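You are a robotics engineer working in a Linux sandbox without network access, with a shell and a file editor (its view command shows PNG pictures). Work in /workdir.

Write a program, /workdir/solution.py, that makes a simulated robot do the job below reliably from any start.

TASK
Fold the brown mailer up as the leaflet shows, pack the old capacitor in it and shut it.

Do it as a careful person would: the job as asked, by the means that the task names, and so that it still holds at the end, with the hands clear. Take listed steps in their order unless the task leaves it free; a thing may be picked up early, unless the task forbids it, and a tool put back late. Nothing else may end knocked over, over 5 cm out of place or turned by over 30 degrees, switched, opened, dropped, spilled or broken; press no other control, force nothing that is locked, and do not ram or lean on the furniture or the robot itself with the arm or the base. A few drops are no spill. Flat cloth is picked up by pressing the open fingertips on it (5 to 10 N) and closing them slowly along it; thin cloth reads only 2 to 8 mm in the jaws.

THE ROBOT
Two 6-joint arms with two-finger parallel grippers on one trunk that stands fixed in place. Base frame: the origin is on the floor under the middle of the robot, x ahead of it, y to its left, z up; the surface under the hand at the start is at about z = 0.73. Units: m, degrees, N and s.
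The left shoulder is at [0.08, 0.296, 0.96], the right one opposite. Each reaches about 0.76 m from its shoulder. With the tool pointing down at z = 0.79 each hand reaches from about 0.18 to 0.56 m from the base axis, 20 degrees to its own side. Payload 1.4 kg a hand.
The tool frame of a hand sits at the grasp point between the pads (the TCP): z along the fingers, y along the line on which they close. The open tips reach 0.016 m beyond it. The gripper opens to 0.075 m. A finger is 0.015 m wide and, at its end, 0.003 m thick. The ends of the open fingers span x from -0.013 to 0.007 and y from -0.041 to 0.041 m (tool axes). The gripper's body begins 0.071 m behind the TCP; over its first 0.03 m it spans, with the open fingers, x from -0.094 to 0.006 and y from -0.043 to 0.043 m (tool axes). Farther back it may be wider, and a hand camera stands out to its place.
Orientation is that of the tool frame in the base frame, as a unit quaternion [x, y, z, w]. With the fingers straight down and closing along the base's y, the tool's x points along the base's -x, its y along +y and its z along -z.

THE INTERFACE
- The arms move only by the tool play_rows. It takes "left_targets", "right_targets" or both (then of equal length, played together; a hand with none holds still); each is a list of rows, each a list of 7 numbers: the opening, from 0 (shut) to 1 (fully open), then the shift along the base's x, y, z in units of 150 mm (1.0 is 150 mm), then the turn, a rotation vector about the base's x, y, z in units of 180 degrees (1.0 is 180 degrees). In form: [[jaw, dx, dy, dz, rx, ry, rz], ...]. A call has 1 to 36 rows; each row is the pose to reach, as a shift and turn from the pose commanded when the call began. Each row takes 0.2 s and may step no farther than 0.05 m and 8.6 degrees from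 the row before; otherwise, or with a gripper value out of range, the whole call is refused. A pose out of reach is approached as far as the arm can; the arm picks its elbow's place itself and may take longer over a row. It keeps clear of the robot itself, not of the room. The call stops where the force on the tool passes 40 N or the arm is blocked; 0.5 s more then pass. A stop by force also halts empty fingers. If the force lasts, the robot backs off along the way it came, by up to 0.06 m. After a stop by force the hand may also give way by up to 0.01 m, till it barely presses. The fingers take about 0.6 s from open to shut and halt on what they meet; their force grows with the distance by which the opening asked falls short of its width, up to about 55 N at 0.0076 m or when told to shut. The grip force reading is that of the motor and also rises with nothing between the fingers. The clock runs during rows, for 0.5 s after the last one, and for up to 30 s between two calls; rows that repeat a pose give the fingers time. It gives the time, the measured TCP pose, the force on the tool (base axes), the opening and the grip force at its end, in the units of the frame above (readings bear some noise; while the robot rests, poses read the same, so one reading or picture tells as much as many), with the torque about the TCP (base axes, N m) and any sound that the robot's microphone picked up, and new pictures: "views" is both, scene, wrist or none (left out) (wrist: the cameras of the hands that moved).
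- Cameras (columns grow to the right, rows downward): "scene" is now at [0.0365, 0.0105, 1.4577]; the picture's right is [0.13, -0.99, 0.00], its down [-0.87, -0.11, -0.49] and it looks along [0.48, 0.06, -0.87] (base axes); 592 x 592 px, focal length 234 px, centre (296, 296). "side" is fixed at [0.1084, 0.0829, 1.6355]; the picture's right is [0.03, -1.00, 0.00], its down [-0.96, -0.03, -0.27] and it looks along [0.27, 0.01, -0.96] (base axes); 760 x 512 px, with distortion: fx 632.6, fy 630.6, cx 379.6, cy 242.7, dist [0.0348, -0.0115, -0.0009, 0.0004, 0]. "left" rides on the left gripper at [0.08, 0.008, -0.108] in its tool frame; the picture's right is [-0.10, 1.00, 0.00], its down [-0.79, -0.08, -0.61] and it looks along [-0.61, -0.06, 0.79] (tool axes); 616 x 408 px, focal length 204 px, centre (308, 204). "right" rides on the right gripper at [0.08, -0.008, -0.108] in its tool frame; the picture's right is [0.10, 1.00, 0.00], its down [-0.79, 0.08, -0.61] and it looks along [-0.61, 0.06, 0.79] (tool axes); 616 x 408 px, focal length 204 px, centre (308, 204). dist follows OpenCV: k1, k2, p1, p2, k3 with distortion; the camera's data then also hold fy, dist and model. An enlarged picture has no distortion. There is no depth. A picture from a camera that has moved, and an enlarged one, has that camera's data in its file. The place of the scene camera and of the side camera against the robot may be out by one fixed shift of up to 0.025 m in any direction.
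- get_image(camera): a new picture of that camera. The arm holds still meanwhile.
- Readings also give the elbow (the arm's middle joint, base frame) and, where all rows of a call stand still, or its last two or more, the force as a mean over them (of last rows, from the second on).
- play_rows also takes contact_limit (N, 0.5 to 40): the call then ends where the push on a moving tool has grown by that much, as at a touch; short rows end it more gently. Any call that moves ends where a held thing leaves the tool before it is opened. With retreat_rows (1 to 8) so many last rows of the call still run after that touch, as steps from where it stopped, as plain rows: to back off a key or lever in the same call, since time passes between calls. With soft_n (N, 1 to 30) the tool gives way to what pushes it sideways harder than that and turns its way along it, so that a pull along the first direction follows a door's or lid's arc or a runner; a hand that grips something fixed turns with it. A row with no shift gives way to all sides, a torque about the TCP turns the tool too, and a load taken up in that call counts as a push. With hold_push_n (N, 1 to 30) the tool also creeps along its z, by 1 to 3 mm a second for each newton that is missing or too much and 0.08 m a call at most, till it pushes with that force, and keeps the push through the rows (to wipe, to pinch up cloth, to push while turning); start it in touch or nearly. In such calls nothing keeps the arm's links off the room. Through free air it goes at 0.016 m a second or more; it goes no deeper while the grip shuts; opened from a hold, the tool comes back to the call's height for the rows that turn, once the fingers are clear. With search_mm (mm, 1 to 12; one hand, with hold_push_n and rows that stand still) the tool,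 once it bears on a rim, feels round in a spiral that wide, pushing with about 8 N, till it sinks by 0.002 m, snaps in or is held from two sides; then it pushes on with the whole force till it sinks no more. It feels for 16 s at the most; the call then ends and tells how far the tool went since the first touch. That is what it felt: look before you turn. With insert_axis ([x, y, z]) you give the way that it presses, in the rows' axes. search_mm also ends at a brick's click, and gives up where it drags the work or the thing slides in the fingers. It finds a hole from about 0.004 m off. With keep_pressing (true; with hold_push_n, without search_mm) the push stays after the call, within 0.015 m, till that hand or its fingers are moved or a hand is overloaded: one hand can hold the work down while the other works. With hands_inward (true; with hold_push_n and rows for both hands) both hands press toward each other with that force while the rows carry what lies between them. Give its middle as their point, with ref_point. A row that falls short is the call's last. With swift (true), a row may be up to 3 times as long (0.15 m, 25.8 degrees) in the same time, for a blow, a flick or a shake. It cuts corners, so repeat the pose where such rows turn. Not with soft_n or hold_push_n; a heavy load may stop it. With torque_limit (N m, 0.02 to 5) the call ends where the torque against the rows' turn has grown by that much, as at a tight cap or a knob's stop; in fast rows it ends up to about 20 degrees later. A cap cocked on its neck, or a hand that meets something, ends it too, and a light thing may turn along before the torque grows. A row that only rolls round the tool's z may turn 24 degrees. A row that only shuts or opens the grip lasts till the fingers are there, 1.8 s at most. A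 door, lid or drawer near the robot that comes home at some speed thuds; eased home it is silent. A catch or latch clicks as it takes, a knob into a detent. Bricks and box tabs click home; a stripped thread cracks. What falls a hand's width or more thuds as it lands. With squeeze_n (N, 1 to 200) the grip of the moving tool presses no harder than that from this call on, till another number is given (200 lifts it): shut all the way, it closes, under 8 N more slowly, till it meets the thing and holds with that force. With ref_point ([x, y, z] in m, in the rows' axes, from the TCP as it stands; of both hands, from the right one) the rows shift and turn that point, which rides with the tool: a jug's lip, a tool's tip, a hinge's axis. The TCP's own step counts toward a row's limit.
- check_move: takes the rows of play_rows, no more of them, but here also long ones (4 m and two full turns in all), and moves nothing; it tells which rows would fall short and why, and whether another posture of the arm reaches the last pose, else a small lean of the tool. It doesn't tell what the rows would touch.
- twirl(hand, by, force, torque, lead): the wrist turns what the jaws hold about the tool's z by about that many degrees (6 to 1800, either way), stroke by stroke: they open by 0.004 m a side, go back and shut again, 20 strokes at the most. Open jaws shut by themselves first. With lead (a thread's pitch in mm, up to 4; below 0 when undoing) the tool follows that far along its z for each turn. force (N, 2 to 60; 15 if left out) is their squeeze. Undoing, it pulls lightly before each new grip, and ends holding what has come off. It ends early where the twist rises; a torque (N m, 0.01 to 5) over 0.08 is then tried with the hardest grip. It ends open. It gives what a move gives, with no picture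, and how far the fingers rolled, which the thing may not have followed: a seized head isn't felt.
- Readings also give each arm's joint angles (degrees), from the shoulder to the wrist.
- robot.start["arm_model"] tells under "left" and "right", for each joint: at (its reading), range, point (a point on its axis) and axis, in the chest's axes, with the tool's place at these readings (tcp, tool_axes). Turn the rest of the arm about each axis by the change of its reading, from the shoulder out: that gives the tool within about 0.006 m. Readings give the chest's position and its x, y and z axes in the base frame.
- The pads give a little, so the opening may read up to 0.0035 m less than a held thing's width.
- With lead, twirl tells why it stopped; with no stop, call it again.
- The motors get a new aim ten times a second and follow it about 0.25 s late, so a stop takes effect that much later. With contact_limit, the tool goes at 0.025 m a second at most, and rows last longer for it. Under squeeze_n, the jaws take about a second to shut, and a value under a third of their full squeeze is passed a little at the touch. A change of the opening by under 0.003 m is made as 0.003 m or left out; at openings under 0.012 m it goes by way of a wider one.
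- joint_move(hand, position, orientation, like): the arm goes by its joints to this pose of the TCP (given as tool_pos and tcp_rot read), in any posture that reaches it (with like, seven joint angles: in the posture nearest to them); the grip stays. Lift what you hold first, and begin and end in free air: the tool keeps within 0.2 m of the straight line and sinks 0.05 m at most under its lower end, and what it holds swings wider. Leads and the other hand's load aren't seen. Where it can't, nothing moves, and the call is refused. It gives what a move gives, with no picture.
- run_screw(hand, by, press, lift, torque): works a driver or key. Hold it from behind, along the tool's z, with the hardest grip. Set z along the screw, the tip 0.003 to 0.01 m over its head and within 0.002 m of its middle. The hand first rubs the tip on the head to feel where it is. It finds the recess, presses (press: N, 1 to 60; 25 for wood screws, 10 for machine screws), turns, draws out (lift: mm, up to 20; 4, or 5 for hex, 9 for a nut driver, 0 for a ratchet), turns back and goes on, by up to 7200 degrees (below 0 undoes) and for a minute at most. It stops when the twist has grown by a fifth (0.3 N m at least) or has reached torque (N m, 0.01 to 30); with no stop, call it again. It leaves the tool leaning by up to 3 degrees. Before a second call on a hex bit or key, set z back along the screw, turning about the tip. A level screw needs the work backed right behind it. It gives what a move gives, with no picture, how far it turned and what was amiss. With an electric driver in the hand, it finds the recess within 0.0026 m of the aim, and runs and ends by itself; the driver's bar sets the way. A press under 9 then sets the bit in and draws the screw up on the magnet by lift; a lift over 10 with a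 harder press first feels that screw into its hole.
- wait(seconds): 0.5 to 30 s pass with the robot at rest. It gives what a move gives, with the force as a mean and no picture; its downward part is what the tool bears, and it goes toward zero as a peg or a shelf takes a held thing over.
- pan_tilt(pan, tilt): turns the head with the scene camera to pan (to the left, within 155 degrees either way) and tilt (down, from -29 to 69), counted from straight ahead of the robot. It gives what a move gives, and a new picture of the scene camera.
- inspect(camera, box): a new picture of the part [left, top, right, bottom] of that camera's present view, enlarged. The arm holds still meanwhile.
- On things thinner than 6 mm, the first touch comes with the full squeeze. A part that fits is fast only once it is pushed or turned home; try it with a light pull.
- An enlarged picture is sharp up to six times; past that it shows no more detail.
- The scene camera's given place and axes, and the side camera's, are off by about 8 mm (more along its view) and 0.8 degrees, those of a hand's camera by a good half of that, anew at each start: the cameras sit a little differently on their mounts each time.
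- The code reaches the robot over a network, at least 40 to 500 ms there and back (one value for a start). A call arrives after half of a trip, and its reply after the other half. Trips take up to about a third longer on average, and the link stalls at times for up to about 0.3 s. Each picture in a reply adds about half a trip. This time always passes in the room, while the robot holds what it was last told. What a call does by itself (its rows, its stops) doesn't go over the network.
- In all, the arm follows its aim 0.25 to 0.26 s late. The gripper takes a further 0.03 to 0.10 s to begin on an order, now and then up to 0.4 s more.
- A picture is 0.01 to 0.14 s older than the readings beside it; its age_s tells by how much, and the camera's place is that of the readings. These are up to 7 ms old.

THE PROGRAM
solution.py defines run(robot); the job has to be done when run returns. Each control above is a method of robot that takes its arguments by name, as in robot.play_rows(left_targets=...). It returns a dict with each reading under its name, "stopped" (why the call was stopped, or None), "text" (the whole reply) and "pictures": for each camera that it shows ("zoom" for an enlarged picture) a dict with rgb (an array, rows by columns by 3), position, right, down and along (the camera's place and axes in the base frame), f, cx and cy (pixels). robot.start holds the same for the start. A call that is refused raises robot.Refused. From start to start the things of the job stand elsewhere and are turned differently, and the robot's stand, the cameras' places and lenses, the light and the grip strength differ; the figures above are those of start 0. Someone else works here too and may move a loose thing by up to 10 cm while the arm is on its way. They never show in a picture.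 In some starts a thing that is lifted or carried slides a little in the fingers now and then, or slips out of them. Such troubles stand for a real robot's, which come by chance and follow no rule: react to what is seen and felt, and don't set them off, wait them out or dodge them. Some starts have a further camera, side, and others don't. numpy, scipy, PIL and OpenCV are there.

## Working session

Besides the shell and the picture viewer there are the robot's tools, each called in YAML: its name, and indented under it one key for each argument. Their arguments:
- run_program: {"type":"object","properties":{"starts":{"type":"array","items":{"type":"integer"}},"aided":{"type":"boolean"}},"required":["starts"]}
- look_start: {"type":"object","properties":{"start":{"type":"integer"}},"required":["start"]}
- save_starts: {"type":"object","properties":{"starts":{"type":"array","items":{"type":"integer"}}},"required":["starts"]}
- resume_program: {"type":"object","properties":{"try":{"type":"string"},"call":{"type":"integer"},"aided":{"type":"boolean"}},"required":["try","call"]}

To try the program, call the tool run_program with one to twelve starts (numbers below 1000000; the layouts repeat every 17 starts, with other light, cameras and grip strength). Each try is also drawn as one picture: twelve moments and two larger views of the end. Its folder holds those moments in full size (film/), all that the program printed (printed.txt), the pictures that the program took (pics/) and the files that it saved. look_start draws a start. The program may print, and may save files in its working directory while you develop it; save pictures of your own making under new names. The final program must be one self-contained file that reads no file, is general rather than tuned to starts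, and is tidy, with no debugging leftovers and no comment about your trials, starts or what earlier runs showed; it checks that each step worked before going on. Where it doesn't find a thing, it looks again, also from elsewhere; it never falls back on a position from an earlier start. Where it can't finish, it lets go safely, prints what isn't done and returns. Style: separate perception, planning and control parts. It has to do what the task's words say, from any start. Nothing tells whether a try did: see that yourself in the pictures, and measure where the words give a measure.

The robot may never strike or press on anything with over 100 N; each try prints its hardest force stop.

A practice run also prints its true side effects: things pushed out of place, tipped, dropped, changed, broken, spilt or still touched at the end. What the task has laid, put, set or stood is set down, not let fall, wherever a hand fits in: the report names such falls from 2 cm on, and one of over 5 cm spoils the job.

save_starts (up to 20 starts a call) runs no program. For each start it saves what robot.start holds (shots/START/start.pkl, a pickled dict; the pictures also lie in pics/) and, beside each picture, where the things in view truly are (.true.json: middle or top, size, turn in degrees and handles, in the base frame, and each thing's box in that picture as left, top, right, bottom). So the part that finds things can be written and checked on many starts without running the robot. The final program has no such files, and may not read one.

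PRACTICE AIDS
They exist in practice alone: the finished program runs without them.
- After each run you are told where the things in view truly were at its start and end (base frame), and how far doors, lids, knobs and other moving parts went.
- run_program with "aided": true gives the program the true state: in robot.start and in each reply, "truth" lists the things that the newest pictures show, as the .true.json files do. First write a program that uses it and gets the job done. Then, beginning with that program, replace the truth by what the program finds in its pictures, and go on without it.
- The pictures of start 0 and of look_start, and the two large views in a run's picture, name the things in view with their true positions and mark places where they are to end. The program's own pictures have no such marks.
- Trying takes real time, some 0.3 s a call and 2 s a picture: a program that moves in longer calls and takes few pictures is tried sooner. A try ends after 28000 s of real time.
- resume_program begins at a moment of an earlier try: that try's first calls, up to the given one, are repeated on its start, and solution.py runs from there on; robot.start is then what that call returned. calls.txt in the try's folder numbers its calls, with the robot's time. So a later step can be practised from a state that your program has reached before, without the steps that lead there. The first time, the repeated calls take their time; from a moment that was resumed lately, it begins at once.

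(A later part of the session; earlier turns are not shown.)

run_program:
  starts: [72,82,78,71,70,73,83,77,84,69,75,80]
  aided: true

```text
start 72: the program ran to its end; ended at 1341 s after 673 calls; force stops 0; side effects: none; picture: runs/080_start72/film.png
truly, at the start (base frame, m): brown mailer middle [0.404, 0.347, 0.731], turned -131.0 degrees; old capacitor middle [0.528, 0.028, 0.746], turned -68.0 degrees; brown mailer inside top [0.407, 0.344, 0.733], turned -131.0 degrees; brown mailer left front ear middle [0.42, 0.484, 0.731], turned to -0.0 degrees (shut 90.0, open 0.0); brown mailer front wall middle [0.344, 0.399, 0.731], turned to 0.0 degrees (shut 90.0, open 0.0); brown mailer right front ear middle [0.27, 0.313, 0.731], turned to -0.0 degrees (shut 90.0, open 0.0); brown mailer left outer wall middle [0.482, 0.436, 0.731], turned to -0.0 degrees (shut 90.0, open 0.0); brown mailer left wall top middle [0.501, 0.458, 0.731], turned to 0.0 degrees (shut 90.0, open 0.0); brown mailer left inner wall middle [0.52, 0.479, 0.731], turned to 0.0 degrees (shut 90.0, open 0.0); brown mailer right outer wall middle [0.325, 0.258, 0.731], turned to -0.0 degrees (shut 90.0, open 0.0)
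truly, at the end (base frame, m): brown mailer middle [0.393, -0.005, 0.731], turned -90.0 degrees; old capacitor middle [0.381, -0.006, 0.749], turned 94.0 degrees; brown mailer inside top [0.397, -0.005, 0.733], turned -90.0 degrees; brown mailer right wall top middle [0.393, -0.096, 0.783], turned to 87.0 degrees (shut 90.0, open 0.0); brown mailer right front ear middle [0.362, -0.095, 0.756], turned to 89.5 degrees (shut 90.0, open 0.0); brown mailer right outer wall middle [0.393, -0.099, 0.757], turned to 89.4 degrees (shut 90.0, open 0.0); brown mailer right lid wing middle [0.393, -0.088, 0.762], turned to 89.2 degrees (shut 90.0, open 0.0); brown mailer right inner wall middle [0.393, -0.092, 0.758], turned to 92.2 degrees (shut 90.0, open 0.0); brown mailer right back ear middle [0.423, -0.095, 0.755], turned to 89.5 degrees (shut 90.0, open 0.0); brown mailer left wall top middle [0.393, 0.085, 0.783], turned to 82.2 degrees (shut 90.0, open 0.0); brown mailer left front ear middle [0.362, 0.085, 0.756], turned to 89.5 degrees (shut 90.0, open 0.0); brown mailer left outer wall middle [0.393, 0.088, 0.757], turned to 89.5 degrees (shut 90.0, open 0.0); brown mailer left inner wall middle [0.393, 0.081, 0.758], turned to 96.9 degrees (shut 90.0, open 0.0); brown mailer left lid wing middle [0.393, 0.077, 0.762], turned to 89.3 degrees (shut 90.0, open 0.0); brown mailer left back ear middle [0.423, 0.085, 0.755], turned to 89.5 degrees (shut 90.0, open 0.0); brown mailer lid middle [0.393, -0.005, 0.78], turned to 91.5 degrees (shut 90.0, open 0.0)
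truly, parts that move: brown mailer left front ear turns from 90 (shut) to 0 (open) degrees: -0 at the start, -76.8 to 159.1 on the way, 89.5 at the end; brown mailer front wall turns from 90 (shut) to 0 (open) degrees: 0 at the start, 0 to 160.6 on the way, 89.3 at the end; brown mailer right front ear turns from 90 (shut) to 0 (open) degrees: -0 at the start, -76.8 to 163.4 on the way, 89.5 at the end; brown mailer left outer wall turns from 90 (shut) to 0 (open) degrees: -0 at the start, -0.1 to 90.7 on the way, 89.5 at the end; brown mailer left wall top turns from 90 (shut) to 0 (open) degrees: 0 at the start, -1.1 to 83.7 on the way, 82.2 at the end; brown mailer left inner wall turns from 90 (shut) to 0 (open) degrees: 0 at the start, 0 to 140.1 on the way, 96.9 at the end; brown mailer right outer wall turns from 90 (shut) to 0 (open) degrees: -0 at the start, -0.1 to 90.7 on the way, 89.4 at the end; brown mailer right wall top turns from 90 (shut) to 0 (open) degrees: 0 at the start, -1.5 to 88.5 on the way, 87 at the end
t 1339 real 1786 dict_values([1, 6, 4, 2, 1, 4, 1, 2, 2, 1, 5, 1, 1]) fw=88 bw=92 l=91 tf=108 rfe=90 rbe=90 row=90 rwt=90 riw=90 rlw=89 lfe=90 lbe=90 low=90 lwt=90 liw=90 llw=90

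start 82: the program ran to its end; ended at 546 s after 256 calls; force stops 0; side effects: none; picture: runs/080_start82/film.png
truly, at the start (base frame, m): brown mailer middle [0.375, 0.158, 0.731], turned -68.0 degrees; old capacitor middle [0.271, -0.112, 0.746], turned -177.0 degrees; brown mailer inside top [0.379, 0.16, 0.733], turned -68.0 degrees; brown mailer right front ear middle [0.345, 0.024, 0.731], turned to -0.0 degrees (shut 90.0, open 0.0); brown mailer left outer wall middle [0.331, 0.269, 0.731], turned to -0.0 degrees (shut 90.0, open 0.0); brown mailer left front ear middle [0.26, 0.234, 0.731], turned to -0.0 degrees (shut 90.0, open 0.0); brown mailer left wall top middle [0.32, 0.295, 0.731], turned to 0.0 degrees (shut 90.0, open 0.0); brown mailer left inner wall middle [0.31, 0.322, 0.731], turned to 0.0 degrees (shut 90.0, open 0.0); brown mailer front wall middle [0.302, 0.129, 0.731], turned to 0.0 degrees (shut 90.0, open 0.0); brown mailer left back ear middle [0.406, 0.292, 0.731], turned to 0.0 degrees (shut 90.0, open 0.0); brown mailer right wall top middle [0.43, 0.021, 0.731], turned to 0.0 degrees (shut 90.0, open 0.0); brown mailer right outer wall middle [0.419, 0.048, 0.731], turned to -0.0 degrees (shut 90.0, open 0.0); brown mailer back wall middle [0.449, 0.188, 0.731], turned to -0.0 degrees (shut 90.0, open 0.0); brown mailer right inner wall middle [0.44, -0.006, 0.731], turned to 0.0 degrees (shut 90.0, open 0.0); brown mailer left lid wing middle [0.485, 0.31, 0.731], turned to 0.0 degrees (shut 90.0, open 0.0); brown mailer lid middle [0.521, 0.216, 0.731], turned to -0.0 degrees (shut 90.0, open 0.0)
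truly, at the end (base frame, m): brown mailer middle [0.411, -0.028, 0.732], turned -135.0 degrees; old capacitor middle [0.29, -0.334, 0.746], turned -180.0 degrees; brown mailer inside top [0.414, -0.031, 0.733], turned -135.0 degrees; brown mailer right back ear middle [0.386, -0.163, 0.732], turned to 0.1 degrees (shut 90.0, open 0.0); brown mailer right inner wall middle [0.286, -0.152, 0.732], turned to 0.0 degrees (shut 90.0, open 0.0); brown mailer right lid wing middle [0.452, -0.211, 0.732], turned to 0.1 degrees (shut 90.0, open 0.0); brown mailer right wall top middle [0.306, -0.132, 0.732], turned to 0.0 degrees (shut 90.0, open 0.0); brown mailer right outer wall middle [0.327, -0.112, 0.732], turned to 0.0 degrees (shut 90.0, open 0.0); brown mailer left front ear middle [0.444, 0.099, 0.752], turned to 0.1 degrees (shut 90.0, open 0.0); brown mailer right front ear middle [0.283, -0.061, 0.752], turned to 0.0 degrees (shut 90.0, open 0.0); brown mailer lid middle [0.522, -0.139, 0.732], turned to 0.4 degrees (shut 90.0, open 0.0); brown mailer front wall middle [0.363, 0.02, 0.753], turned to 58.0 degrees (shut 90.0, open 0.0); brown mailer back wall middle [0.467, -0.084, 0.732], turned to 0.3 degrees (shut 90.0, open 0.0); brown mailer left inner wall middle [0.534, 0.094, 0.743], turned to 27.1 degrees (shut 90.0, open 0.0); brown mailer tuck flap middle [0.574, -0.192, 0.733], turned to -0.0 degrees (shut 90.0, open 0.0); brown mailer left wall top middle [0.515, 0.076, 0.732], turned to 0.3 degrees (shut 90.0, open 0.0)
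truly, parts that move: brown mailer right front ear turns from 90 (shut) to 0 (open) degrees: -0 at the start, -0 to -0 on the way, 0 at the end; brown mailer left outer wall turns from 90 (shut) to 0 (open) degrees: -0 at the start, -0.1 to 0.6 on the way, 0 at the end; brown mailer left front ear turns from 90 (shut) to 0 (open) degrees: -0 at the start, -0 to 0.1 on the way, 0.1 at the end; brown mailer left wall top turns from 90 (shut) to 0 (open) degrees: 0 at the start, 0 to 11.2 on the way, 0.3 at the end; brown mailer left inner wall turns from 90 (shut) to 0 (open) degrees: 0 at the start, -0.1 to 58.8 on the way, 27.1 at the end; brown mailer front wall turns from 90 (shut) to 0 (open) degrees: 0 at the start, 0 to 113.6 on the way, 58 at the end; brown mailer left back ear turns from 90 (shut) to 0 (open) degrees: 0 at the start, 0 to 0.8 on the way, 0.7 at the end; brown mailer right wall top turns from 90 (shut) to 0 (open) degrees: 0 at the start, 0 to 0 on the way, 0 at the end
Not done: sliding the mailer
t 544 real 678 dict_values([1, 3, 11]) fw=58 bw=0 l=0 tf=1 rfe=0 rbe=-0 row=-0 rwt=-0 riw=1 rlw=2 lfe=1 lbe=0 low=0 lwt=-3 liw=30 llw=1

start 78: the program ran to its end; ended at 1494 s after 703 calls; force stops 1, the hardest at 40 N; side effects: none; picture: runs/080_start78/film.png
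truly, at the start (base frame, m): brown mailer middle [0.465, 0.164, 0.731], turned -117.0 degrees; old capacitor middle [0.478, -0.145, 0.746], turned -58.0 degrees; brown mailer inside top [0.468, 0.162, 0.733], turned -117.0 degrees; brown mailer front wall middle [0.394, 0.2, 0.731], turned to 0.0 degrees (shut 90.0, open 0.0); brown mailer right front ear middle [0.343, 0.099, 0.731], turned to -0.0 degrees (shut 90.0, open 0.0); brown mailer left front ear middle [0.447, 0.3, 0.731], turned to -0.0 degrees (shut 90.0, open 0.0); brown mailer right outer wall middle [0.41, 0.058, 0.731], turned to -0.0 degrees (shut 90.0, open 0.0); brown mailer left outer wall middle [0.519, 0.269, 0.731], turned to -0.0 degrees (shut 90.0, open 0.0); brown mailer right wall top middle [0.397, 0.032, 0.731], turned to 0.0 degrees (shut 90.0, open 0.0); brown mailer left wall top middle [0.533, 0.295, 0.731], turned to 0.0 degrees (shut 90.0, open 0.0); brown mailer right inner wall middle [0.384, 0.007, 0.731], turned to 0.0 degrees (shut 90.0, open 0.0); brown mailer back wall middle [0.535, 0.127, 0.731], turned to -0.0 degrees (shut 90.0, open 0.0); brown mailer left inner wall middle [0.546, 0.32, 0.731], turned to 0.0 degrees (shut 90.0, open 0.0); brown mailer right back ear middle [0.482, 0.027, 0.731], turned to 0.0 degrees (shut 90.0, open 0.0); brown mailer left back ear middle [0.586, 0.228, 0.731], turned to 0.0 degrees (shut 90.0, open 0.0); brown mailer lid middle [0.605, 0.091, 0.731], turned to -0.0 degrees (shut 90.0, open 0.0)
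truly, at the end (base frame, m): brown mailer middle [0.397, -0.002, 0.731], turned -91.0 degrees; old capacitor middle [0.388, 0.0, 0.749], turned 84.0 degrees; brown mailer inside top [0.401, -0.002, 0.733], turned -91.0 degrees; brown mailer right wall top middle [0.395, -0.092, 0.782], turned to 92.9 degrees (shut 90.0, open 0.0); brown mailer right front ear middle [0.364, -0.091, 0.756], turned to 89.5 degrees (shut 90.0, open 0.0); brown mailer right outer wall middle [0.395, -0.095, 0.757], turned to 89.5 degrees (shut 90.0, open 0.0); brown mailer right lid wing middle [0.396, -0.083, 0.762], turned to 90.6 degrees (shut 90.0, open 0.0); brown mailer right inner wall middle [0.395, -0.088, 0.757], turned to 86.3 degrees (shut 90.0, open 0.0); brown mailer right back ear middle [0.425, -0.092, 0.755], turned to 89.5 degrees (shut 90.0, open 0.0); brown mailer left wall top middle [0.399, 0.089, 0.783], turned to 83.6 degrees (shut 90.0, open 0.0); brown mailer left front ear middle [0.368, 0.089, 0.756], turned to 89.5 degrees (shut 90.0, open 0.0); brown mailer left outer wall middle [0.399, 0.092, 0.757], turned to 89.5 degrees (shut 90.0, open 0.0); brown mailer left inner wall middle [0.399, 0.085, 0.758], turned to 95.5 degrees (shut 90.0, open 0.0); brown mailer left lid wing middle [0.399, 0.081, 0.762], turned to 89.0 degrees (shut 90.0, open 0.0); brown mailer lid middle [0.398, -0.002, 0.78], turned to 91.5 degrees (shut 90.0, open 0.0); brown mailer left back ear middle [0.429, 0.088, 0.755], turned to 89.5 degrees (shut 90.0, open 0.0)
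truly, parts that move: brown mailer front wall turns from 90 (shut) to 0 (open) degrees: 0 at the start, 0 to 153.8 on the way, 89.3 at the end; brown mailer right front ear turns from 90 (shut) to 0 (open) degrees: -0 at the start, -45.2 to 162.7 on the way, 89.5 at the end; brown mailer left front ear turns from 90 (shut) to 0 (open) degrees: -0 at the start, -45.2 to 161 on the way, 89.5 at the end; brown mailer right outer wall turns from 90 (shut) to 0 (open) degrees: -0 at the start, -2.9 to 90.7 on the way, 89.5 at the end; brown mailer left outer wall turns from 90 (shut) to 0 (open) degrees: -0 at the start, -0.1 to 90.7 on the way, 89.5 at the end; brown mailer right wall top turns from 90 (shut) to 0 (open) degrees: 0 at the start, -1.6 to 94.5 on the way, 92.9 at the end; brown mailer left wall top turns from 90 (shut) to 0 (open) degrees: 0 at the start, -1 to 85 on the way, 83.6 at the end; brown mailer right inner wall turns from 90 (shut) to 0 (open) degrees: 0 at the start, -0.1 to 131.6 on the way, 86.3 at the end
t 1492 real 1894 dict_values([2, 4, 4, 4, 1, 4, 2, 2, 2, 2, 4, 1, 1]) fw=88 bw=91 l=92 tf=108 rfe=90 rbe=90 row=89 rwt=90 riw=90 rlw=91 lfe=90 lbe=90 low=90 lwt=90 liw=90 llw=89

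start 71: the program ran to its end; ended at 1257 s after 620 calls; force stops 0; side effects: none; picture: runs/080_start71/film.png
truly, at the start (base frame, m): brown mailer middle [0.392, 0.292, 0.731], turned -158.0 degrees; old capacitor middle [0.355, -0.083, 0.746], turned 35.0 degrees; brown mailer inside top [0.393, 0.288, 0.733], turned -158.0 degrees; brown mailer front wall middle [0.362, 0.365, 0.731], turned to 0.0 degrees (shut 90.0, open 0.0); brown mailer right front ear middle [0.257, 0.321, 0.731], turned to -0.0 degrees (shut 90.0, open 0.0); brown mailer right lid wing middle [0.359, 0.107, 0.731], turned to 0.0 degrees (shut 90.0, open 0.0); brown mailer right outer wall middle [0.282, 0.247, 0.731], turned to -0.0 degrees (shut 90.0, open 0.0); brown mailer right wall top middle [0.255, 0.236, 0.731], turned to -0.0 degrees (shut 90.0, open 0.0); brown mailer right back ear middle [0.316, 0.177, 0.731], turned to 0.0 degrees (shut 90.0, open 0.0); brown mailer left front ear middle [0.467, 0.407, 0.731], turned to -0.0 degrees (shut 90.0, open 0.0); brown mailer right inner wall middle [0.229, 0.225, 0.731], turned to -0.0 degrees (shut 90.0, open 0.0); brown mailer back wall middle [0.422, 0.218, 0.731], turned to -0.0 degrees (shut 90.0, open 0.0); brown mailer tuck flap middle [0.479, 0.077, 0.731], turned to -0.0 degrees (shut 90.0, open 0.0); brown mailer left outer wall middle [0.502, 0.337, 0.731], turned to -0.0 degrees (shut 90.0, open 0.0); brown mailer lid middle [0.451, 0.146, 0.731], turned to -0.0 degrees (shut 90.0, open 0.0); brown mailer left wall top middle [0.529, 0.348, 0.731], turned to 0.0 degrees (shut 90.0, open 0.0)
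truly, at the end (base frame, m): brown mailer middle [0.402, -0.006, 0.731], turned -86.0 degrees; old capacitor middle [0.404, 0.001, 0.749], turned 91.0 degrees; brown mailer inside top [0.406, -0.006, 0.733], turned -86.0 degrees; brown mailer right wall top middle [0.408, -0.096, 0.783], turned to 81.8 degrees (shut 90.0, open 0.0); brown mailer right front ear middle [0.377, -0.098, 0.756], turned to 89.5 degrees (shut 90.0, open 0.0); brown mailer right outer wall middle [0.408, -0.099, 0.757], turned to 89.5 degrees (shut 90.0, open 0.0); brown mailer right lid wing middle [0.407, -0.088, 0.762], turned to 88.8 degrees (shut 90.0, open 0.0); brown mailer right inner wall middle [0.408, -0.092, 0.758], turned to 97.3 degrees (shut 90.0, open 0.0); brown mailer right back ear middle [0.438, -0.094, 0.755], turned to 89.5 degrees (shut 90.0, open 0.0); brown mailer front wall middle [0.348, -0.009, 0.757], turned to 89.3 degrees (shut 90.0, open 0.0); brown mailer tuck flap middle [0.351, -0.009, 0.756], turned to 88.0 degrees (shut 90.0, open 0.0); brown mailer left wall top middle [0.396, 0.084, 0.783], turned to 83.9 degrees (shut 90.0, open 0.0); brown mailer lid middle [0.403, -0.006, 0.78], turned to 91.5 degrees (shut 90.0, open 0.0); brown mailer left outer wall middle [0.396, 0.087, 0.757], turned to 89.5 degrees (shut 90.0, open 0.0); brown mailer left front ear middle [0.366, 0.082, 0.756], turned to 89.5 degrees (shut 90.0, open 0.0); brown mailer left inner wall middle [0.397, 0.08, 0.758], turned to 95.3 degrees (shut 90.0, open 0.0)
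truly, parts that move: brown mailer front wall turns from 90 (shut) to 0 (open) degrees: 0 at the start, 0 to 150 on the way, 89.3 at the end; brown mailer right front ear turns from 90 (shut) to 0 (open) degrees: -0 at the start, -31.4 to 163.7 on the way, 89.5 at the end; brown mailer right lid wing turns from 90 (shut) to 0 (open) degrees: 0 at the start, 0 to 164.9 on the way, 88.8 at the end; brown mailer right outer wall turns from 90 (shut) to 0 (open) degrees: -0 at the start, -0.1 to 90.7 on the way, 89.5 at the end; brown mailer right wall top turns from 90 (shut) to 0 (open) degrees: -0 at the start, -1.3 to 83.3 on the way, 81.8 at the end; brown mailer right back ear turns from 90 (shut) to 0 (open) degrees: 0 at the start, -44.4 to 154.5 on the way, 89.5 at the end; brown mailer left front ear turns from 90 (shut) to 0 (open) degrees: -0 at the start, -31.4 to 159.7 on the way, 89.5 at the end; brown mailer right inner wall turns from 90 (shut) to 0 (open) degrees: -0 at the start, -0 to 137.3 on the way, 97.3 at the end
t 1256 real 1698 dict_values([1, 5, 5, 2, 1, 4, 2, 2, 2, 1, 2, 1, 1]) fw=89 bw=92 l=91 tf=87 rfe=90 rbe=90 row=90 rwt=90 riw=90 rlw=87 lfe=90 lbe=90 low=90 lwt=90 liw=90 llw=88

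start 70: the program ran to its end; ended at 1148 s after 588 calls; force stops 0; side effects: none; picture: runs/080_start70/film.png
truly, at the start (base frame, m): brown mailer middle [0.372, 0.198, 0.731], turned 178.0 degrees; old capacitor middle [0.529, -0.172, 0.746], turned -155.0 degrees; brown mailer inside top [0.372, 0.194, 0.733], turned 178.0 degrees; brown mailer right outer wall middle [0.253, 0.201, 0.731], turned to -0.0 degrees (shut 90.0, open 0.0); brown mailer right wall top middle [0.224, 0.202, 0.731], turned to -0.0 degrees (shut 90.0, open 0.0); brown mailer right back ear middle [0.256, 0.123, 0.731], turned to 0.0 degrees (shut 90.0, open 0.0); brown mailer right inner wall middle [0.196, 0.203, 0.731], turned to -0.0 degrees (shut 90.0, open 0.0); brown mailer right front ear middle [0.261, 0.279, 0.731], turned to -0.0 degrees (shut 90.0, open 0.0); brown mailer back wall middle [0.37, 0.118, 0.731], turned to -0.0 degrees (shut 90.0, open 0.0); brown mailer front wall middle [0.374, 0.277, 0.731], turned to 0.0 degrees (shut 90.0, open 0.0); brown mailer right lid wing middle [0.267, 0.042, 0.731], turned to 0.0 degrees (shut 90.0, open 0.0); brown mailer lid middle [0.368, 0.041, 0.731], turned to -0.0 degrees (shut 90.0, open 0.0); brown mailer left outer wall middle [0.491, 0.195, 0.731], turned to -0.0 degrees (shut 90.0, open 0.0); brown mailer left back ear middle [0.483, 0.117, 0.731], turned to 0.0 degrees (shut 90.0, open 0.0); brown mailer left front ear middle [0.487, 0.273, 0.731], turned to -0.0 degrees (shut 90.0, open 0.0); brown mailer tuck flap middle [0.366, -0.033, 0.731], turned to -0.0 degrees (shut 90.0, open 0.0)
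truly, at the end (base frame, m): brown mailer middle [0.403, -0.015, 0.731], turned -91.0 degrees; old capacitor middle [0.393, -0.031, 0.749], turned -95.0 degrees; brown mailer inside top [0.407, -0.015, 0.733], turned -91.0 degrees; brown mailer right wall top middle [0.401, -0.105, 0.783], turned to 88.2 degrees (shut 90.0, open 0.0); brown mailer right outer wall middle [0.401, -0.108, 0.757], turned to 89.4 degrees (shut 90.0, open 0.0); brown mailer right front ear middle [0.37, -0.104, 0.756], turned to 89.5 degrees (shut 90.0, open 0.0); brown mailer right lid wing middle [0.401, -0.097, 0.762], turned to 88.7 degrees (shut 90.0, open 0.0); brown mailer right inner wall middle [0.401, -0.101, 0.758], turned to 91.0 degrees (shut 90.0, open 0.0); brown mailer right back ear middle [0.431, -0.106, 0.755], turned to 89.5 degrees (shut 90.0, open 0.0); brown mailer left wall top middle [0.405, 0.075, 0.783], turned to 78.7 degrees (shut 90.0, open 0.0); brown mailer left front ear middle [0.374, 0.076, 0.756], turned to 89.5 degrees (shut 90.0, open 0.0); brown mailer left outer wall middle [0.405, 0.079, 0.757], turned to 89.6 degrees (shut 90.0, open 0.0); brown mailer left inner wall middle [0.405, 0.071, 0.759], turned to 100.4 degrees (shut 90.0, open 0.0); brown mailer left lid wing middle [0.405, 0.066, 0.762], turned to 94.2 degrees (shut 90.0, open 0.0); brown mailer lid middle [0.404, -0.015, 0.78], turned to 91.5 degrees (shut 90.0, open 0.0); brown mailer left back ear middle [0.435, 0.075, 0.755], turned to 89.5 degrees (shut 90.0, open 0.0)
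truly, parts that move: brown mailer right outer wall turns from 90 (shut) to 0 (open) degrees: -0 at the start, -0.1 to 90.7 on the way, 89.4 at the end; brown mailer right wall top turns from 90 (shut) to 0 (open) degrees: -0 at the start, -1.3 to 89.8 on the way, 88.2 at the end; brown mailer right back ear turns from 90 (shut) to 0 (open) degrees: 0 at the start, -37 to 150.1 on the way, 89.5 at the end; brown mailer right inner wall turns from 90 (shut) to 0 (open) degrees: -0 at the start, -0 to 132.4 on the way, 91 at the end; brown mailer right front ear turns from 90 (shut) to 0 (open) degrees: -0 at the start, -75.9 to 162.5 on the way, 89.5 at the end; brown mailer back wall turns from 90 (shut) to 0 (open) degrees: -0 at the start, -0 to 151.8 on the way, 91.1 at the end; brown mailer front wall turns from 90 (shut) to 0 (open) degrees: 0 at the start, 0 to 160.3 on the way, 89.3 at the end; brown mailer right lid wing turns from 90 (shut) to 0 (open) degrees: 0 at the start, 0 to 165.7 on the way, 88.7 at the end
t 1147 real 1578 dict_values([1, 5, 4, 2, 1, 4, 1, 2, 2, 1, 2, 1, 1]) fw=88 bw=92 l=92 tf=110 rfe=90 rbe=90 row=90 rwt=90 riw=90 rlw=86 lfe=90 lbe=90 low=90 lwt=90 liw=90 llw=95

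start 73: the program ran to its end; ended at 1269 s after 594 calls; force stops 0; side effects: none; picture: runs/080_start73/film.png
truly, at the start (base frame, m): brown mailer middle [0.504, 0.256, 0.731], turned -103.0 degrees; old capacitor middle [0.443, 0.006, 0.746], turned -22.0 degrees; brown mailer inside top [0.508, 0.255, 0.733], turned -103.0 degrees; brown mailer front wall middle [0.426, 0.273, 0.731], turned to 0.0 degrees (shut 90.0, open 0.0); brown mailer right front ear middle [0.402, 0.163, 0.731], turned to -0.0 degrees (shut 90.0, open 0.0); brown mailer left front ear middle [0.453, 0.384, 0.731], turned to -0.0 degrees (shut 90.0, open 0.0); brown mailer right outer wall middle [0.477, 0.14, 0.731], turned to -0.0 degrees (shut 90.0, open 0.0); brown mailer right wall top middle [0.471, 0.112, 0.731], turned to 0.0 degrees (shut 90.0, open 0.0); brown mailer right inner wall middle [0.465, 0.084, 0.731], turned to 0.0 degrees (shut 90.0, open 0.0); brown mailer left outer wall middle [0.53, 0.372, 0.731], turned to -0.0 degrees (shut 90.0, open 0.0); brown mailer left wall top middle [0.536, 0.4, 0.731], turned to 0.0 degrees (shut 90.0, open 0.0); brown mailer back wall middle [0.581, 0.238, 0.731], turned to -0.0 degrees (shut 90.0, open 0.0); brown mailer left inner wall middle [0.543, 0.428, 0.731], turned to 0.0 degrees (shut 90.0, open 0.0); brown mailer right back ear middle [0.555, 0.128, 0.731], turned to 0.0 degrees (shut 90.0, open 0.0); brown mailer left back ear middle [0.605, 0.349, 0.731], turned to 0.0 degrees (shut 90.0, open 0.0)
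truly, at the end (base frame, m): brown mailer middle [0.397, 0.0, 0.731], turned -88.0 degrees; old capacitor middle [0.397, 0.008, 0.749], turned 90.0 degrees; brown mailer inside top [0.401, 0.0, 0.733], turned -88.0 degrees; brown mailer left wall top middle [0.394, 0.09, 0.783], turned to 78.3 degrees (shut 90.0, open 0.0); brown mailer left front ear middle [0.363, 0.089, 0.756], turned to 89.5 degrees (shut 90.0, open 0.0); brown mailer left outer wall middle [0.394, 0.094, 0.757], turned to 89.6 degrees (shut 90.0, open 0.0); brown mailer left inner wall middle [0.394, 0.087, 0.759], turned to 100.7 degrees (shut 90.0, open 0.0); brown mailer left lid wing middle [0.395, 0.083, 0.762], turned to 89.0 degrees (shut 90.0, open 0.0); brown mailer right wall top middle [0.4, -0.09, 0.783], turned to 85.0 degrees (shut 90.0, open 0.0); brown mailer left back ear middle [0.424, 0.091, 0.755], turned to 89.5 degrees (shut 90.0, open 0.0); brown mailer right front ear middle [0.369, -0.091, 0.756], turned to 89.5 degrees (shut 90.0, open 0.0); brown mailer right outer wall middle [0.4, -0.093, 0.757], turned to 89.5 degrees (shut 90.0, open 0.0); brown mailer right inner wall middle [0.4, -0.086, 0.758], turned to 94.1 degrees (shut 90.0, open 0.0); brown mailer right lid wing middle [0.4, -0.08, 0.762], turned to 96.0 degrees (shut 90.0, open 0.0); brown mailer right back ear middle [0.43, -0.089, 0.755], turned to 89.5 degrees (shut 90.0, open 0.0); brown mailer lid middle [0.398, 0.0, 0.78], turned to 91.5 degrees (shut 90.0, open 0.0)
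truly, parts that move: brown mailer front wall turns from 90 (shut) to 0 (open) degrees: 0 at the start, 0 to 162.8 on the way, 89.3 at the end; brown mailer right front ear turns from 90 (shut) to 0 (open) degrees: -0 at the start, -77.9 to 160.7 on the way, 89.5 at the end; brown mailer left front ear turns from 90 (shut) to 0 (open) degrees: -0 at the start, -77.9 to 161.3 on the way, 89.5 at the end; brown mailer right outer wall turns from 90 (shut) to 0 (open) degrees: -0 at the start, -0.1 to 90.7 on the way, 89.5 at the end; brown mailer right wall top turns from 90 (shut) to 0 (open) degrees: 0 at the start, -1.5 to 86.5 on the way, 85 at the end; brown mailer right inner wall turns from 90 (shut) to 0 (open) degrees: 0 at the start, -0.1 to 136.6 on the way, 94.1 at the end; brown mailer left outer wall turns from 90 (shut) to 0 (open) degrees: -0 at the start, -0.1 to 90.7 on the way, 89.6 at the end; brown mailer left wall top turns from 90 (shut) to 0 (open) degrees: 0 at the start, -0.4 to 79.9 on the way, 78.3 at the end
t 1267 real 1636 dict_values([1, 4, 3, 4, 1, 4, 1, 2, 2, 2, 2, 1]) fw=88 bw=92 l=90 tf=110 rfe=90 rbe=90 row=89 rwt=90 riw=90 rlw=96 lfe=90 lbe=90 low=90 lwt=90 liw=90 llw=90

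start 83: the program ran to its end; ended at 1050 s after 597 calls; force stops 0; side effects: none; picture: runs/080_start83/film.png
truly, at the start (base frame, m): brown mailer middle [0.375, 0.099, 0.731], turned -66.0 degrees; old capacitor middle [0.405, -0.228, 0.746], turned -160.0 degrees; brown mailer inside top [0.379, 0.101, 0.733], turned -66.0 degrees; brown mailer left front ear middle [0.258, 0.172, 0.731], turned to -0.0 degrees (shut 90.0, open 0.0); brown mailer left outer wall middle [0.328, 0.209, 0.731], turned to -0.0 degrees (shut 90.0, open 0.0); brown mailer front wall middle [0.303, 0.068, 0.731], turned to 0.0 degrees (shut 90.0, open 0.0); brown mailer left wall top middle [0.316, 0.235, 0.731], turned to 0.0 degrees (shut 90.0, open 0.0); brown mailer left inner wall middle [0.305, 0.261, 0.731], turned to 0.0 degrees (shut 90.0, open 0.0); brown mailer left back ear middle [0.402, 0.235, 0.731], turned to 0.0 degrees (shut 90.0, open 0.0); brown mailer back wall middle [0.448, 0.131, 0.731], turned to -0.0 degrees (shut 90.0, open 0.0); brown mailer right front ear middle [0.349, -0.036, 0.731], turned to -0.0 degrees (shut 90.0, open 0.0); brown mailer right outer wall middle [0.423, -0.01, 0.731], turned to -0.0 degrees (shut 90.0, open 0.0); brown mailer left lid wing middle [0.481, 0.255, 0.731], turned to 0.0 degrees (shut 90.0, open 0.0); brown mailer lid middle [0.52, 0.162, 0.731], turned to -0.0 degrees (shut 90.0, open 0.0); brown mailer right wall top middle [0.434, -0.036, 0.731], turned to 0.0 degrees (shut 90.0, open 0.0); brown mailer right back ear middle [0.492, 0.027, 0.731], turned to 0.0 degrees (shut 90.0, open 0.0)
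truly, at the end (base frame, m): brown mailer middle [0.404, -0.013, 0.731], turned -94.0 degrees; old capacitor middle [0.38, -0.026, 0.749], turned -94.0 degrees; brown mailer inside top [0.408, -0.013, 0.733], turned -94.0 degrees; brown mailer right wall top middle [0.397, -0.103, 0.783], turned to 82.8 degrees (shut 90.0, open 0.0); brown mailer right front ear middle [0.367, -0.1, 0.756], turned to 89.5 degrees (shut 90.0, open 0.0); brown mailer right outer wall middle [0.397, -0.106, 0.757], turned to 89.5 degrees (shut 90.0, open 0.0); brown mailer right lid wing middle [0.398, -0.095, 0.762], turned to 88.8 degrees (shut 90.0, open 0.0); brown mailer right inner wall middle [0.398, -0.099, 0.758], turned to 96.3 degrees (shut 90.0, open 0.0); brown mailer right back ear middle [0.427, -0.105, 0.755], turned to 89.5 degrees (shut 90.0, open 0.0); brown mailer left wall top middle [0.411, 0.077, 0.782], turned to 91.5 degrees (shut 90.0, open 0.0); brown mailer left front ear middle [0.38, 0.079, 0.756], turned to 89.5 degrees (shut 90.0, open 0.0); brown mailer left outer wall middle [0.411, 0.081, 0.757], turned to 89.4 degrees (shut 90.0, open 0.0); brown mailer lid middle [0.405, -0.013, 0.78], turned to 91.5 degrees (shut 90.0, open 0.0); brown mailer left lid wing middle [0.411, 0.069, 0.762], turned to 88.7 degrees (shut 90.0, open 0.0); brown mailer left inner wall middle [0.411, 0.073, 0.757], turned to 87.7 degrees (shut 90.0, open 0.0); brown mailer front wall middle [0.35, -0.009, 0.757], turned to 89.3 degrees (shut 90.0, open 0.0)
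truly, parts that move: brown mailer left front ear turns from 90 (shut) to 0 (open) degrees: -0 at the start, -58.2 to 160 on the way, 89.5 at the end; brown mailer left outer wall turns from 90 (shut) to 0 (open) degrees: -0 at the start, -0.1 to 90.7 on the way, 89.4 at the end; brown mailer front wall turns from 90 (shut) to 0 (open) degrees: 0 at the start, 0 to 158.1 on the way, 89.3 at the end; brown mailer left wall top turns from 90 (shut) to 0 (open) degrees: 0 at the start, -1.4 to 92.9 on the way, 91.5 at the end; brown mailer left inner wall turns from 90 (shut) to 0 (open) degrees: 0 at the start, -0.1 to 139.3 on the way, 87.7 at the end; brown mailer left back ear turns from 90 (shut) to 0 (open) degrees: 0 at the start, -45.1 to 154.6 on the way, 89.5 at the end; brown mailer back wall turns from 90 (shut) to 0 (open) degrees: -0 at the start, -0 to 154.1 on the way, 91.1 at the end; brown mailer right front ear turns from 90 (shut) to 0 (open) degrees: -0 at the start, -58.2 to 164.7 on the way, 89.5 at the end
t 1050 real 1453 dict_values([1, 6, 3, 2, 1, 4, 2, 2, 2, 1, 2, 1, 1]) fw=89 bw=91 l=91 tf=114 rfe=90 rbe=90 row=89 rwt=90 riw=90 rlw=85 lfe=90 lbe=90 low=90 lwt=90 liw=90 llw=88

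start 77: the program ran to its end; ended at 1285 s after 703 calls; force stops 0; side effects: none; picture: runs/080_start77/film.png
truly, at the start (base frame, m): brown mailer middle [0.425, 0.099, 0.731], turned -16.0 degrees; old capacitor middle [0.396, -0.156, 0.746], turned 105.0 degrees; brown mailer inside top [0.426, 0.103, 0.733], turned -16.0 degrees; brown mailer left back ear middle [0.337, 0.205, 0.731], turned to 0.0 degrees (shut 90.0, open 0.0); brown mailer left outer wall middle [0.31, 0.131, 0.731], turned to -0.0 degrees (shut 90.0, open 0.0); brown mailer left wall top middle [0.282, 0.139, 0.731], turned to 0.0 degrees (shut 90.0, open 0.0); brown mailer left lid wing middle [0.371, 0.279, 0.731], turned to 0.0 degrees (shut 90.0, open 0.0); brown mailer back wall middle [0.446, 0.176, 0.731], turned to -0.0 degrees (shut 90.0, open 0.0); brown mailer left inner wall middle [0.255, 0.147, 0.731], turned to 0.0 degrees (shut 90.0, open 0.0); brown mailer lid middle [0.467, 0.251, 0.731], turned to -0.0 degrees (shut 90.0, open 0.0); brown mailer left front ear middle [0.294, 0.055, 0.731], turned to -0.0 degrees (shut 90.0, open 0.0); brown mailer front wall middle [0.403, 0.023, 0.731], turned to 0.0 degrees (shut 90.0, open 0.0); brown mailer tuck flap middle [0.487, 0.322, 0.731], turned to -0.0 degrees (shut 90.0, open 0.0); brown mailer right back ear middle [0.555, 0.144, 0.731], turned to 0.0 degrees (shut 90.0, open 0.0); brown mailer right lid wing middle [0.564, 0.225, 0.731], turned to 0.0 degrees (shut 90.0, open 0.0); brown mailer right outer wall middle [0.539, 0.067, 0.731], turned to -0.0 degrees (shut 90.0, open 0.0)
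truly, at the end (base frame, m): brown mailer middle [0.395, -0.024, 0.731], turned -82.0 degrees; old capacitor middle [0.403, -0.022, 0.749], turned 110.0 degrees; brown mailer inside top [0.399, -0.024, 0.733], turned -82.0 degrees; brown mailer right wall top middle [0.407, -0.113, 0.783], turned to 84.2 degrees (shut 90.0, open 0.0); brown mailer right front ear middle [0.376, -0.117, 0.756], turned to 89.5 degrees (shut 90.0, open 0.0); brown mailer right outer wall middle [0.407, -0.117, 0.757], turned to 89.5 degrees (shut 90.0, open 0.0); brown mailer right lid wing middle [0.406, -0.106, 0.762], turned to 88.8 degrees (shut 90.0, open 0.0); brown mailer right inner wall middle [0.406, -0.11, 0.758], turned to 95.0 degrees (shut 90.0, open 0.0); brown mailer left wall top middle [0.383, 0.065, 0.783], turned to 81.1 degrees (shut 90.0, open 0.0); brown mailer right back ear middle [0.436, -0.109, 0.755], turned to 89.5 degrees (shut 90.0, open 0.0); brown mailer left outer wall middle [0.382, 0.069, 0.757], turned to 89.5 degrees (shut 90.0, open 0.0); brown mailer left inner wall middle [0.383, 0.062, 0.758], turned to 98.0 degrees (shut 90.0, open 0.0); brown mailer left back ear middle [0.412, 0.069, 0.755], turned to 89.5 degrees (shut 90.0, open 0.0); brown mailer left lid wing middle [0.384, 0.056, 0.762], turned to 94.9 degrees (shut 90.0, open 0.0); brown mailer left front ear middle [0.352, 0.061, 0.756], turned to 89.5 degrees (shut 90.0, open 0.0); brown mailer lid middle [0.395, -0.024, 0.78], turned to 91.5 degrees (shut 90.0, open 0.0)
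truly, parts that move: brown mailer left back ear turns from 90 (shut) to 0 (open) degrees: 0 at the start, -37 to 155.9 on the way, 89.5 at the end; brown mailer left outer wall turns from 90 (shut) to 0 (open) degrees: -0 at the start, -0.1 to 90.7 on the way, 89.5 at the end; brown mailer left wall top turns from 90 (shut) to 0 (open) degrees: 0 at the start, -1.5 to 82.5 on the way, 81.1 at the end; brown mailer left lid wing turns from 90 (shut) to 0 (open) degrees: 0 at the start, -1 to 165.3 on the way, 94.9 at the end; brown mailer back wall turns from 90 (shut) to 0 (open) degrees: -0 at the start, -0 to 151.8 on the way, 91.1 at the end; brown mailer left inner wall turns from 90 (shut) to 0 (open) degrees: 0 at the start, 0 to 139.2 on the way, 98 at the end; brown mailer lid turns from 90 (shut) to 0 (open) degrees: -0 at the start, -22.7 to 91.5 on the way, 91.5 at the end; brown mailer left front ear turns from 90 (shut) to 0 (open) degrees: -0 at the start, -78.8 to 161.5 on the way, 89.5 at the end
t 1285 real 1751 dict_values([1, 7, 4, 4, 1, 4, 1, 2, 2, 1, 4, 1, 1]) fw=89 bw=91 l=92 tf=104 rfe=90 rbe=90 row=90 rwt=90 riw=90 rlw=88 lfe=90 lbe=90 low=89 lwt=90 liw=90 llw=95

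start 84: the program ran to its end; ended at 1228 s after 622 calls; force stops 0; side effects: none; picture: runs/080_start84/film.png
truly, at the start (base frame, m): brown mailer middle [0.494, 0.059, 0.731], turned 62.0 degrees; old capacitor middle [0.427, -0.217, 0.746], turned 66.0 degrees; brown mailer inside top [0.491, 0.061, 0.733], turned 62.0 degrees; brown mailer lid middle [0.355, 0.134, 0.731], turned to -0.0 degrees (shut 90.0, open 0.0); brown mailer tuck flap middle [0.29, 0.169, 0.731], turned to -0.0 degrees (shut 90.0, open 0.0); brown mailer right lid wing middle [0.401, 0.223, 0.731], turned to 0.0 degrees (shut 90.0, open 0.0); brown mailer back wall middle [0.424, 0.097, 0.731], turned to -0.0 degrees (shut 90.0, open 0.0); brown mailer left lid wing middle [0.307, 0.046, 0.731], turned to 0.0 degrees (shut 90.0, open 0.0); brown mailer right back ear middle [0.479, 0.196, 0.731], turned to 0.0 degrees (shut 90.0, open 0.0); brown mailer left back ear middle [0.372, -0.004, 0.731], turned to 0.0 degrees (shut 90.0, open 0.0); brown mailer right outer wall middle [0.55, 0.164, 0.731], turned to -0.0 degrees (shut 90.0, open 0.0); brown mailer right wall top middle [0.564, 0.19, 0.731], turned to 0.0 degrees (shut 90.0, open 0.0); brown mailer left outer wall middle [0.438, -0.046, 0.731], turned to -0.0 degrees (shut 90.0, open 0.0); brown mailer right inner wall middle [0.577, 0.215, 0.731], turned to 0.0 degrees (shut 90.0, open 0.0); brown mailer left wall top middle [0.425, -0.071, 0.731], turned to 0.0 degrees (shut 90.0, open 0.0); brown mailer front wall middle [0.564, 0.022, 0.731], turned to 0.0 degrees (shut 90.0, open 0.0)
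truly, at the end (base frame, m): brown mailer middle [0.401, -0.011, 0.731], turned -84.0 degrees; old capacitor middle [0.413, 0.0, 0.749], turned 96.0 degrees; brown mailer inside top [0.405, -0.01, 0.733], turned -84.0 degrees; brown mailer right wall top middle [0.41, -0.1, 0.783], turned to 82.9 degrees (shut 90.0, open 0.0); brown mailer right front ear middle [0.38, -0.103, 0.756], turned to 89.5 degrees (shut 90.0, open 0.0); brown mailer right outer wall middle [0.411, -0.104, 0.757], turned to 89.5 degrees (shut 90.0, open 0.0); brown mailer right lid wing middle [0.41, -0.093, 0.762], turned to 88.8 degrees (shut 90.0, open 0.0); brown mailer right inner wall middle [0.41, -0.097, 0.758], turned to 96.2 degrees (shut 90.0, open 0.0); brown mailer left wall top middle [0.392, 0.079, 0.783], turned to 84.3 degrees (shut 90.0, open 0.0); brown mailer right back ear middle [0.44, -0.097, 0.755], turned to 89.5 degrees (shut 90.0, open 0.0); brown mailer left outer wall middle [0.391, 0.082, 0.757], turned to 89.5 degrees (shut 90.0, open 0.0); brown mailer left front ear middle [0.361, 0.076, 0.756], turned to 89.5 degrees (shut 90.0, open 0.0); brown mailer left inner wall middle [0.392, 0.075, 0.758], turned to 94.8 degrees (shut 90.0, open 0.0); brown mailer left lid wing middle [0.393, 0.071, 0.762], turned to 88.8 degrees (shut 90.0, open 0.0); brown mailer left back ear middle [0.422, 0.082, 0.755], turned to 89.5 degrees (shut 90.0, open 0.0); brown mailer front wall middle [0.347, -0.016, 0.757], turned to 89.3 degrees (shut 90.0, open 0.0)
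truly, parts that move: brown mailer lid turns from 90 (shut) to 0 (open) degrees: -0 at the start, -22.7 to 91.5 on the way, 91.5 at the end; brown mailer tuck flap turns from 90 (shut) to 0 (open) degrees: -0 at the start, -0 to 118 on the way, 88 at the end; brown mailer right lid wing turns from 90 (shut) to 0 (open) degrees: 0 at the start, -0.2 to 165 on the way, 88.8 at the end; brown mailer back wall turns from 90 (shut) to 0 (open) degrees: -0 at the start, -0 to 155.2 on the way, 91.1 at the end; brown mailer left lid wing turns from 90 (shut) to 0 (open) degrees: 0 at the start, -1 to 166.2 on the way, 88.8 at the end; brown mailer right back ear turns from 90 (shut) to 0 (open) degrees: 0 at the start, -49.3 to 155.9 on the way, 89.5 at the end; brown mailer left back ear turns from 90 (shut) to 0 (open) degrees: 0 at the start, -49.3 to 154.7 on the way, 89.5 at the end; brown mailer right outer wall turns from 90 (shut) to 0 (open) degrees: -0 at the start, -0.3 to 90.7 on the way, 89.5 at the end
t 1227 real 1662 dict_values([1, 4, 4, 4, 1, 4, 1, 2, 2, 1, 2, 1, 1]) fw=88 bw=92 l=91 tf=110 rfe=90 rbe=90 row=89 rwt=90 riw=90 rlw=87 lfe=90 lbe=90 low=90 lwt=90 liw=90 llw=89

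start 69: the program ran to its end; ended at 1358 s after 694 calls; force stops 0; side effects: none; picture: runs/080_start69/film.png
truly, at the start (base frame, m): brown mailer middle [0.527, 0.273, 0.731], turned 144.0 degrees; old capacitor middle [0.43, -0.101, 0.746], turned -170.0 degrees; brown mailer inside top [0.525, 0.27, 0.733], turned 144.0 degrees; brown mailer tuck flap middle [0.392, 0.085, 0.731], turned to -0.0 degrees (shut 90.0, open 0.0); brown mailer right lid wing middle [0.353, 0.202, 0.731], turned to 0.0 degrees (shut 90.0, open 0.0); brown mailer lid middle [0.435, 0.145, 0.731], turned to -0.0 degrees (shut 90.0, open 0.0); brown mailer right back ear middle [0.39, 0.275, 0.731], turned to 0.0 degrees (shut 90.0, open 0.0); brown mailer right inner wall middle [0.384, 0.375, 0.731], turned to 0.0 degrees (shut 90.0, open 0.0); brown mailer right wall top middle [0.407, 0.359, 0.731], turned to 0.0 degrees (shut 90.0, open 0.0); brown mailer right outer wall middle [0.431, 0.342, 0.731], turned to -0.0 degrees (shut 90.0, open 0.0); brown mailer left lid wing middle [0.516, 0.085, 0.731], turned to 0.0 degrees (shut 90.0, open 0.0); brown mailer back wall middle [0.481, 0.208, 0.731], turned to -0.0 degrees (shut 90.0, open 0.0); brown mailer right front ear middle [0.481, 0.402, 0.731], turned to -0.0 degrees (shut 90.0, open 0.0); brown mailer left back ear middle [0.574, 0.143, 0.731], turned to 0.0 degrees (shut 90.0, open 0.0); brown mailer front wall middle [0.573, 0.337, 0.731], turned to 0.0 degrees (shut 90.0, open 0.0)
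truly, at the end (base frame, m): brown mailer middle [0.397, -0.033, 0.731], turned -85.0 degrees; old capacitor middle [0.38, -0.049, 0.749], turned -87.0 degrees; brown mailer inside top [0.401, -0.033, 0.733], turned -85.0 degrees; brown mailer right wall top middle [0.405, -0.123, 0.783], turned to 87.9 degrees (shut 90.0, open 0.0); brown mailer right front ear middle [0.374, -0.126, 0.756], turned to 89.5 degrees (shut 90.0, open 0.0); brown mailer right outer wall middle [0.405, -0.126, 0.757], turned to 89.4 degrees (shut 90.0, open 0.0); brown mailer right lid wing middle [0.404, -0.115, 0.762], turned to 88.8 degrees (shut 90.0, open 0.0); brown mailer right inner wall middle [0.404, -0.119, 0.758], turned to 91.3 degrees (shut 90.0, open 0.0); brown mailer right back ear middle [0.435, -0.12, 0.755], turned to 89.5 degrees (shut 90.0, open 0.0); brown mailer lid middle [0.397, -0.033, 0.78], turned to 91.5 degrees (shut 90.0, open 0.0); brown mailer front wall middle [0.343, -0.038, 0.757], turned to 89.3 degrees (shut 90.0, open 0.0); brown mailer tuck flap middle [0.346, -0.038, 0.756], turned to 88.0 degrees (shut 90.0, open 0.0); brown mailer left wall top middle [0.388, 0.057, 0.783], turned to 84.8 degrees (shut 90.0, open 0.0); brown mailer left front ear middle [0.358, 0.054, 0.756], turned to 89.5 degrees (shut 90.0, open 0.0); brown mailer left outer wall middle [0.388, 0.06, 0.757], turned to 89.5 degrees (shut 90.0, open 0.0); brown mailer left inner wall middle [0.389, 0.053, 0.758], turned to 94.4 degrees (shut 90.0, open 0.0)
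truly, parts that move: brown mailer tuck flap turns from 90 (shut) to 0 (open) degrees: -0 at the start, -0 to 109.8 on the way, 88 at the end; brown mailer right lid wing turns from 90 (shut) to 0 (open) degrees: 0 at the start, 0 to 168.4 on the way, 88.8 at the end; brown mailer lid turns from 90 (shut) to 0 (open) degrees: -0 at the start, -21.4 to 91.5 on the way, 91.5 at the end; brown mailer right back ear turns from 90 (shut) to 0 (open) degrees: 0 at the start, -43.2 to 153.2 on the way, 89.5 at the end; brown mailer right inner wall turns from 90 (shut) to 0 (open) degrees: 0 at the start, -0.2 to 131.2 on the way, 91.3 at the end; brown mailer right wall top turns from 90 (shut) to 0 (open) degrees: 0 at the start, -1 to 89.5 on the way, 87.9 at the end; brown mailer right outer wall turns from 90 (shut) to 0 (open) degrees: -0 at the start, -0.1 to 90.7 on the way, 89.4 at the end; brown mailer left lid wing turns from 90 (shut) to 0 (open) degrees: 0 at the start, -1.4 to 167.2 on the way, 89 at the end
t 1357 real 1848 dict_values([1, 7, 4, 2, 1, 4, 2, 2, 2, 2, 4, 1, 1]) fw=88 bw=91 l=91 tf=110 rfe=90 rbe=90 row=89 rwt=90 riw=90 rlw=89 lfe=90 lbe=90 low=89 lwt=90 liw=91 llw=90

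start 75: the program ran to its end; ended at 1201 s after 608 calls; force stops 0; side effects: none; picture: runs/080_start75/film.png
truly, at the start (base frame, m): brown mailer middle [0.364, 0.199, 0.731], turned -79.0 degrees; old capacitor middle [0.351, -0.083, 0.746], turned -156.0 degrees; brown mailer inside top [0.367, 0.2, 0.733], turned -79.0 degrees; brown mailer left front ear middle [0.265, 0.296, 0.731], turned to -0.0 degrees (shut 90.0, open 0.0); brown mailer left outer wall middle [0.341, 0.316, 0.731], turned to -0.0 degrees (shut 90.0, open 0.0); brown mailer front wall middle [0.286, 0.184, 0.731], turned to 0.0 degrees (shut 90.0, open 0.0); brown mailer left wall top middle [0.336, 0.344, 0.731], turned to 0.0 degrees (shut 90.0, open 0.0); brown mailer left inner wall middle [0.33, 0.372, 0.731], turned to 0.0 degrees (shut 90.0, open 0.0); brown mailer left back ear middle [0.419, 0.325, 0.731], turned to 0.0 degrees (shut 90.0, open 0.0); brown mailer back wall middle [0.442, 0.214, 0.731], turned to -0.0 degrees (shut 90.0, open 0.0); brown mailer right front ear middle [0.308, 0.073, 0.731], turned to -0.0 degrees (shut 90.0, open 0.0); brown mailer right outer wall middle [0.386, 0.082, 0.731], turned to -0.0 degrees (shut 90.0, open 0.0); brown mailer left lid wing middle [0.501, 0.328, 0.731], turned to 0.0 degrees (shut 90.0, open 0.0); brown mailer lid middle [0.518, 0.229, 0.731], turned to -0.0 degrees (shut 90.0, open 0.0); brown mailer right wall top middle [0.391, 0.054, 0.731], turned to 0.0 degrees (shut 90.0, open 0.0); brown mailer right back ear middle [0.462, 0.103, 0.731], turned to 0.0 degrees (shut 90.0, open 0.0)
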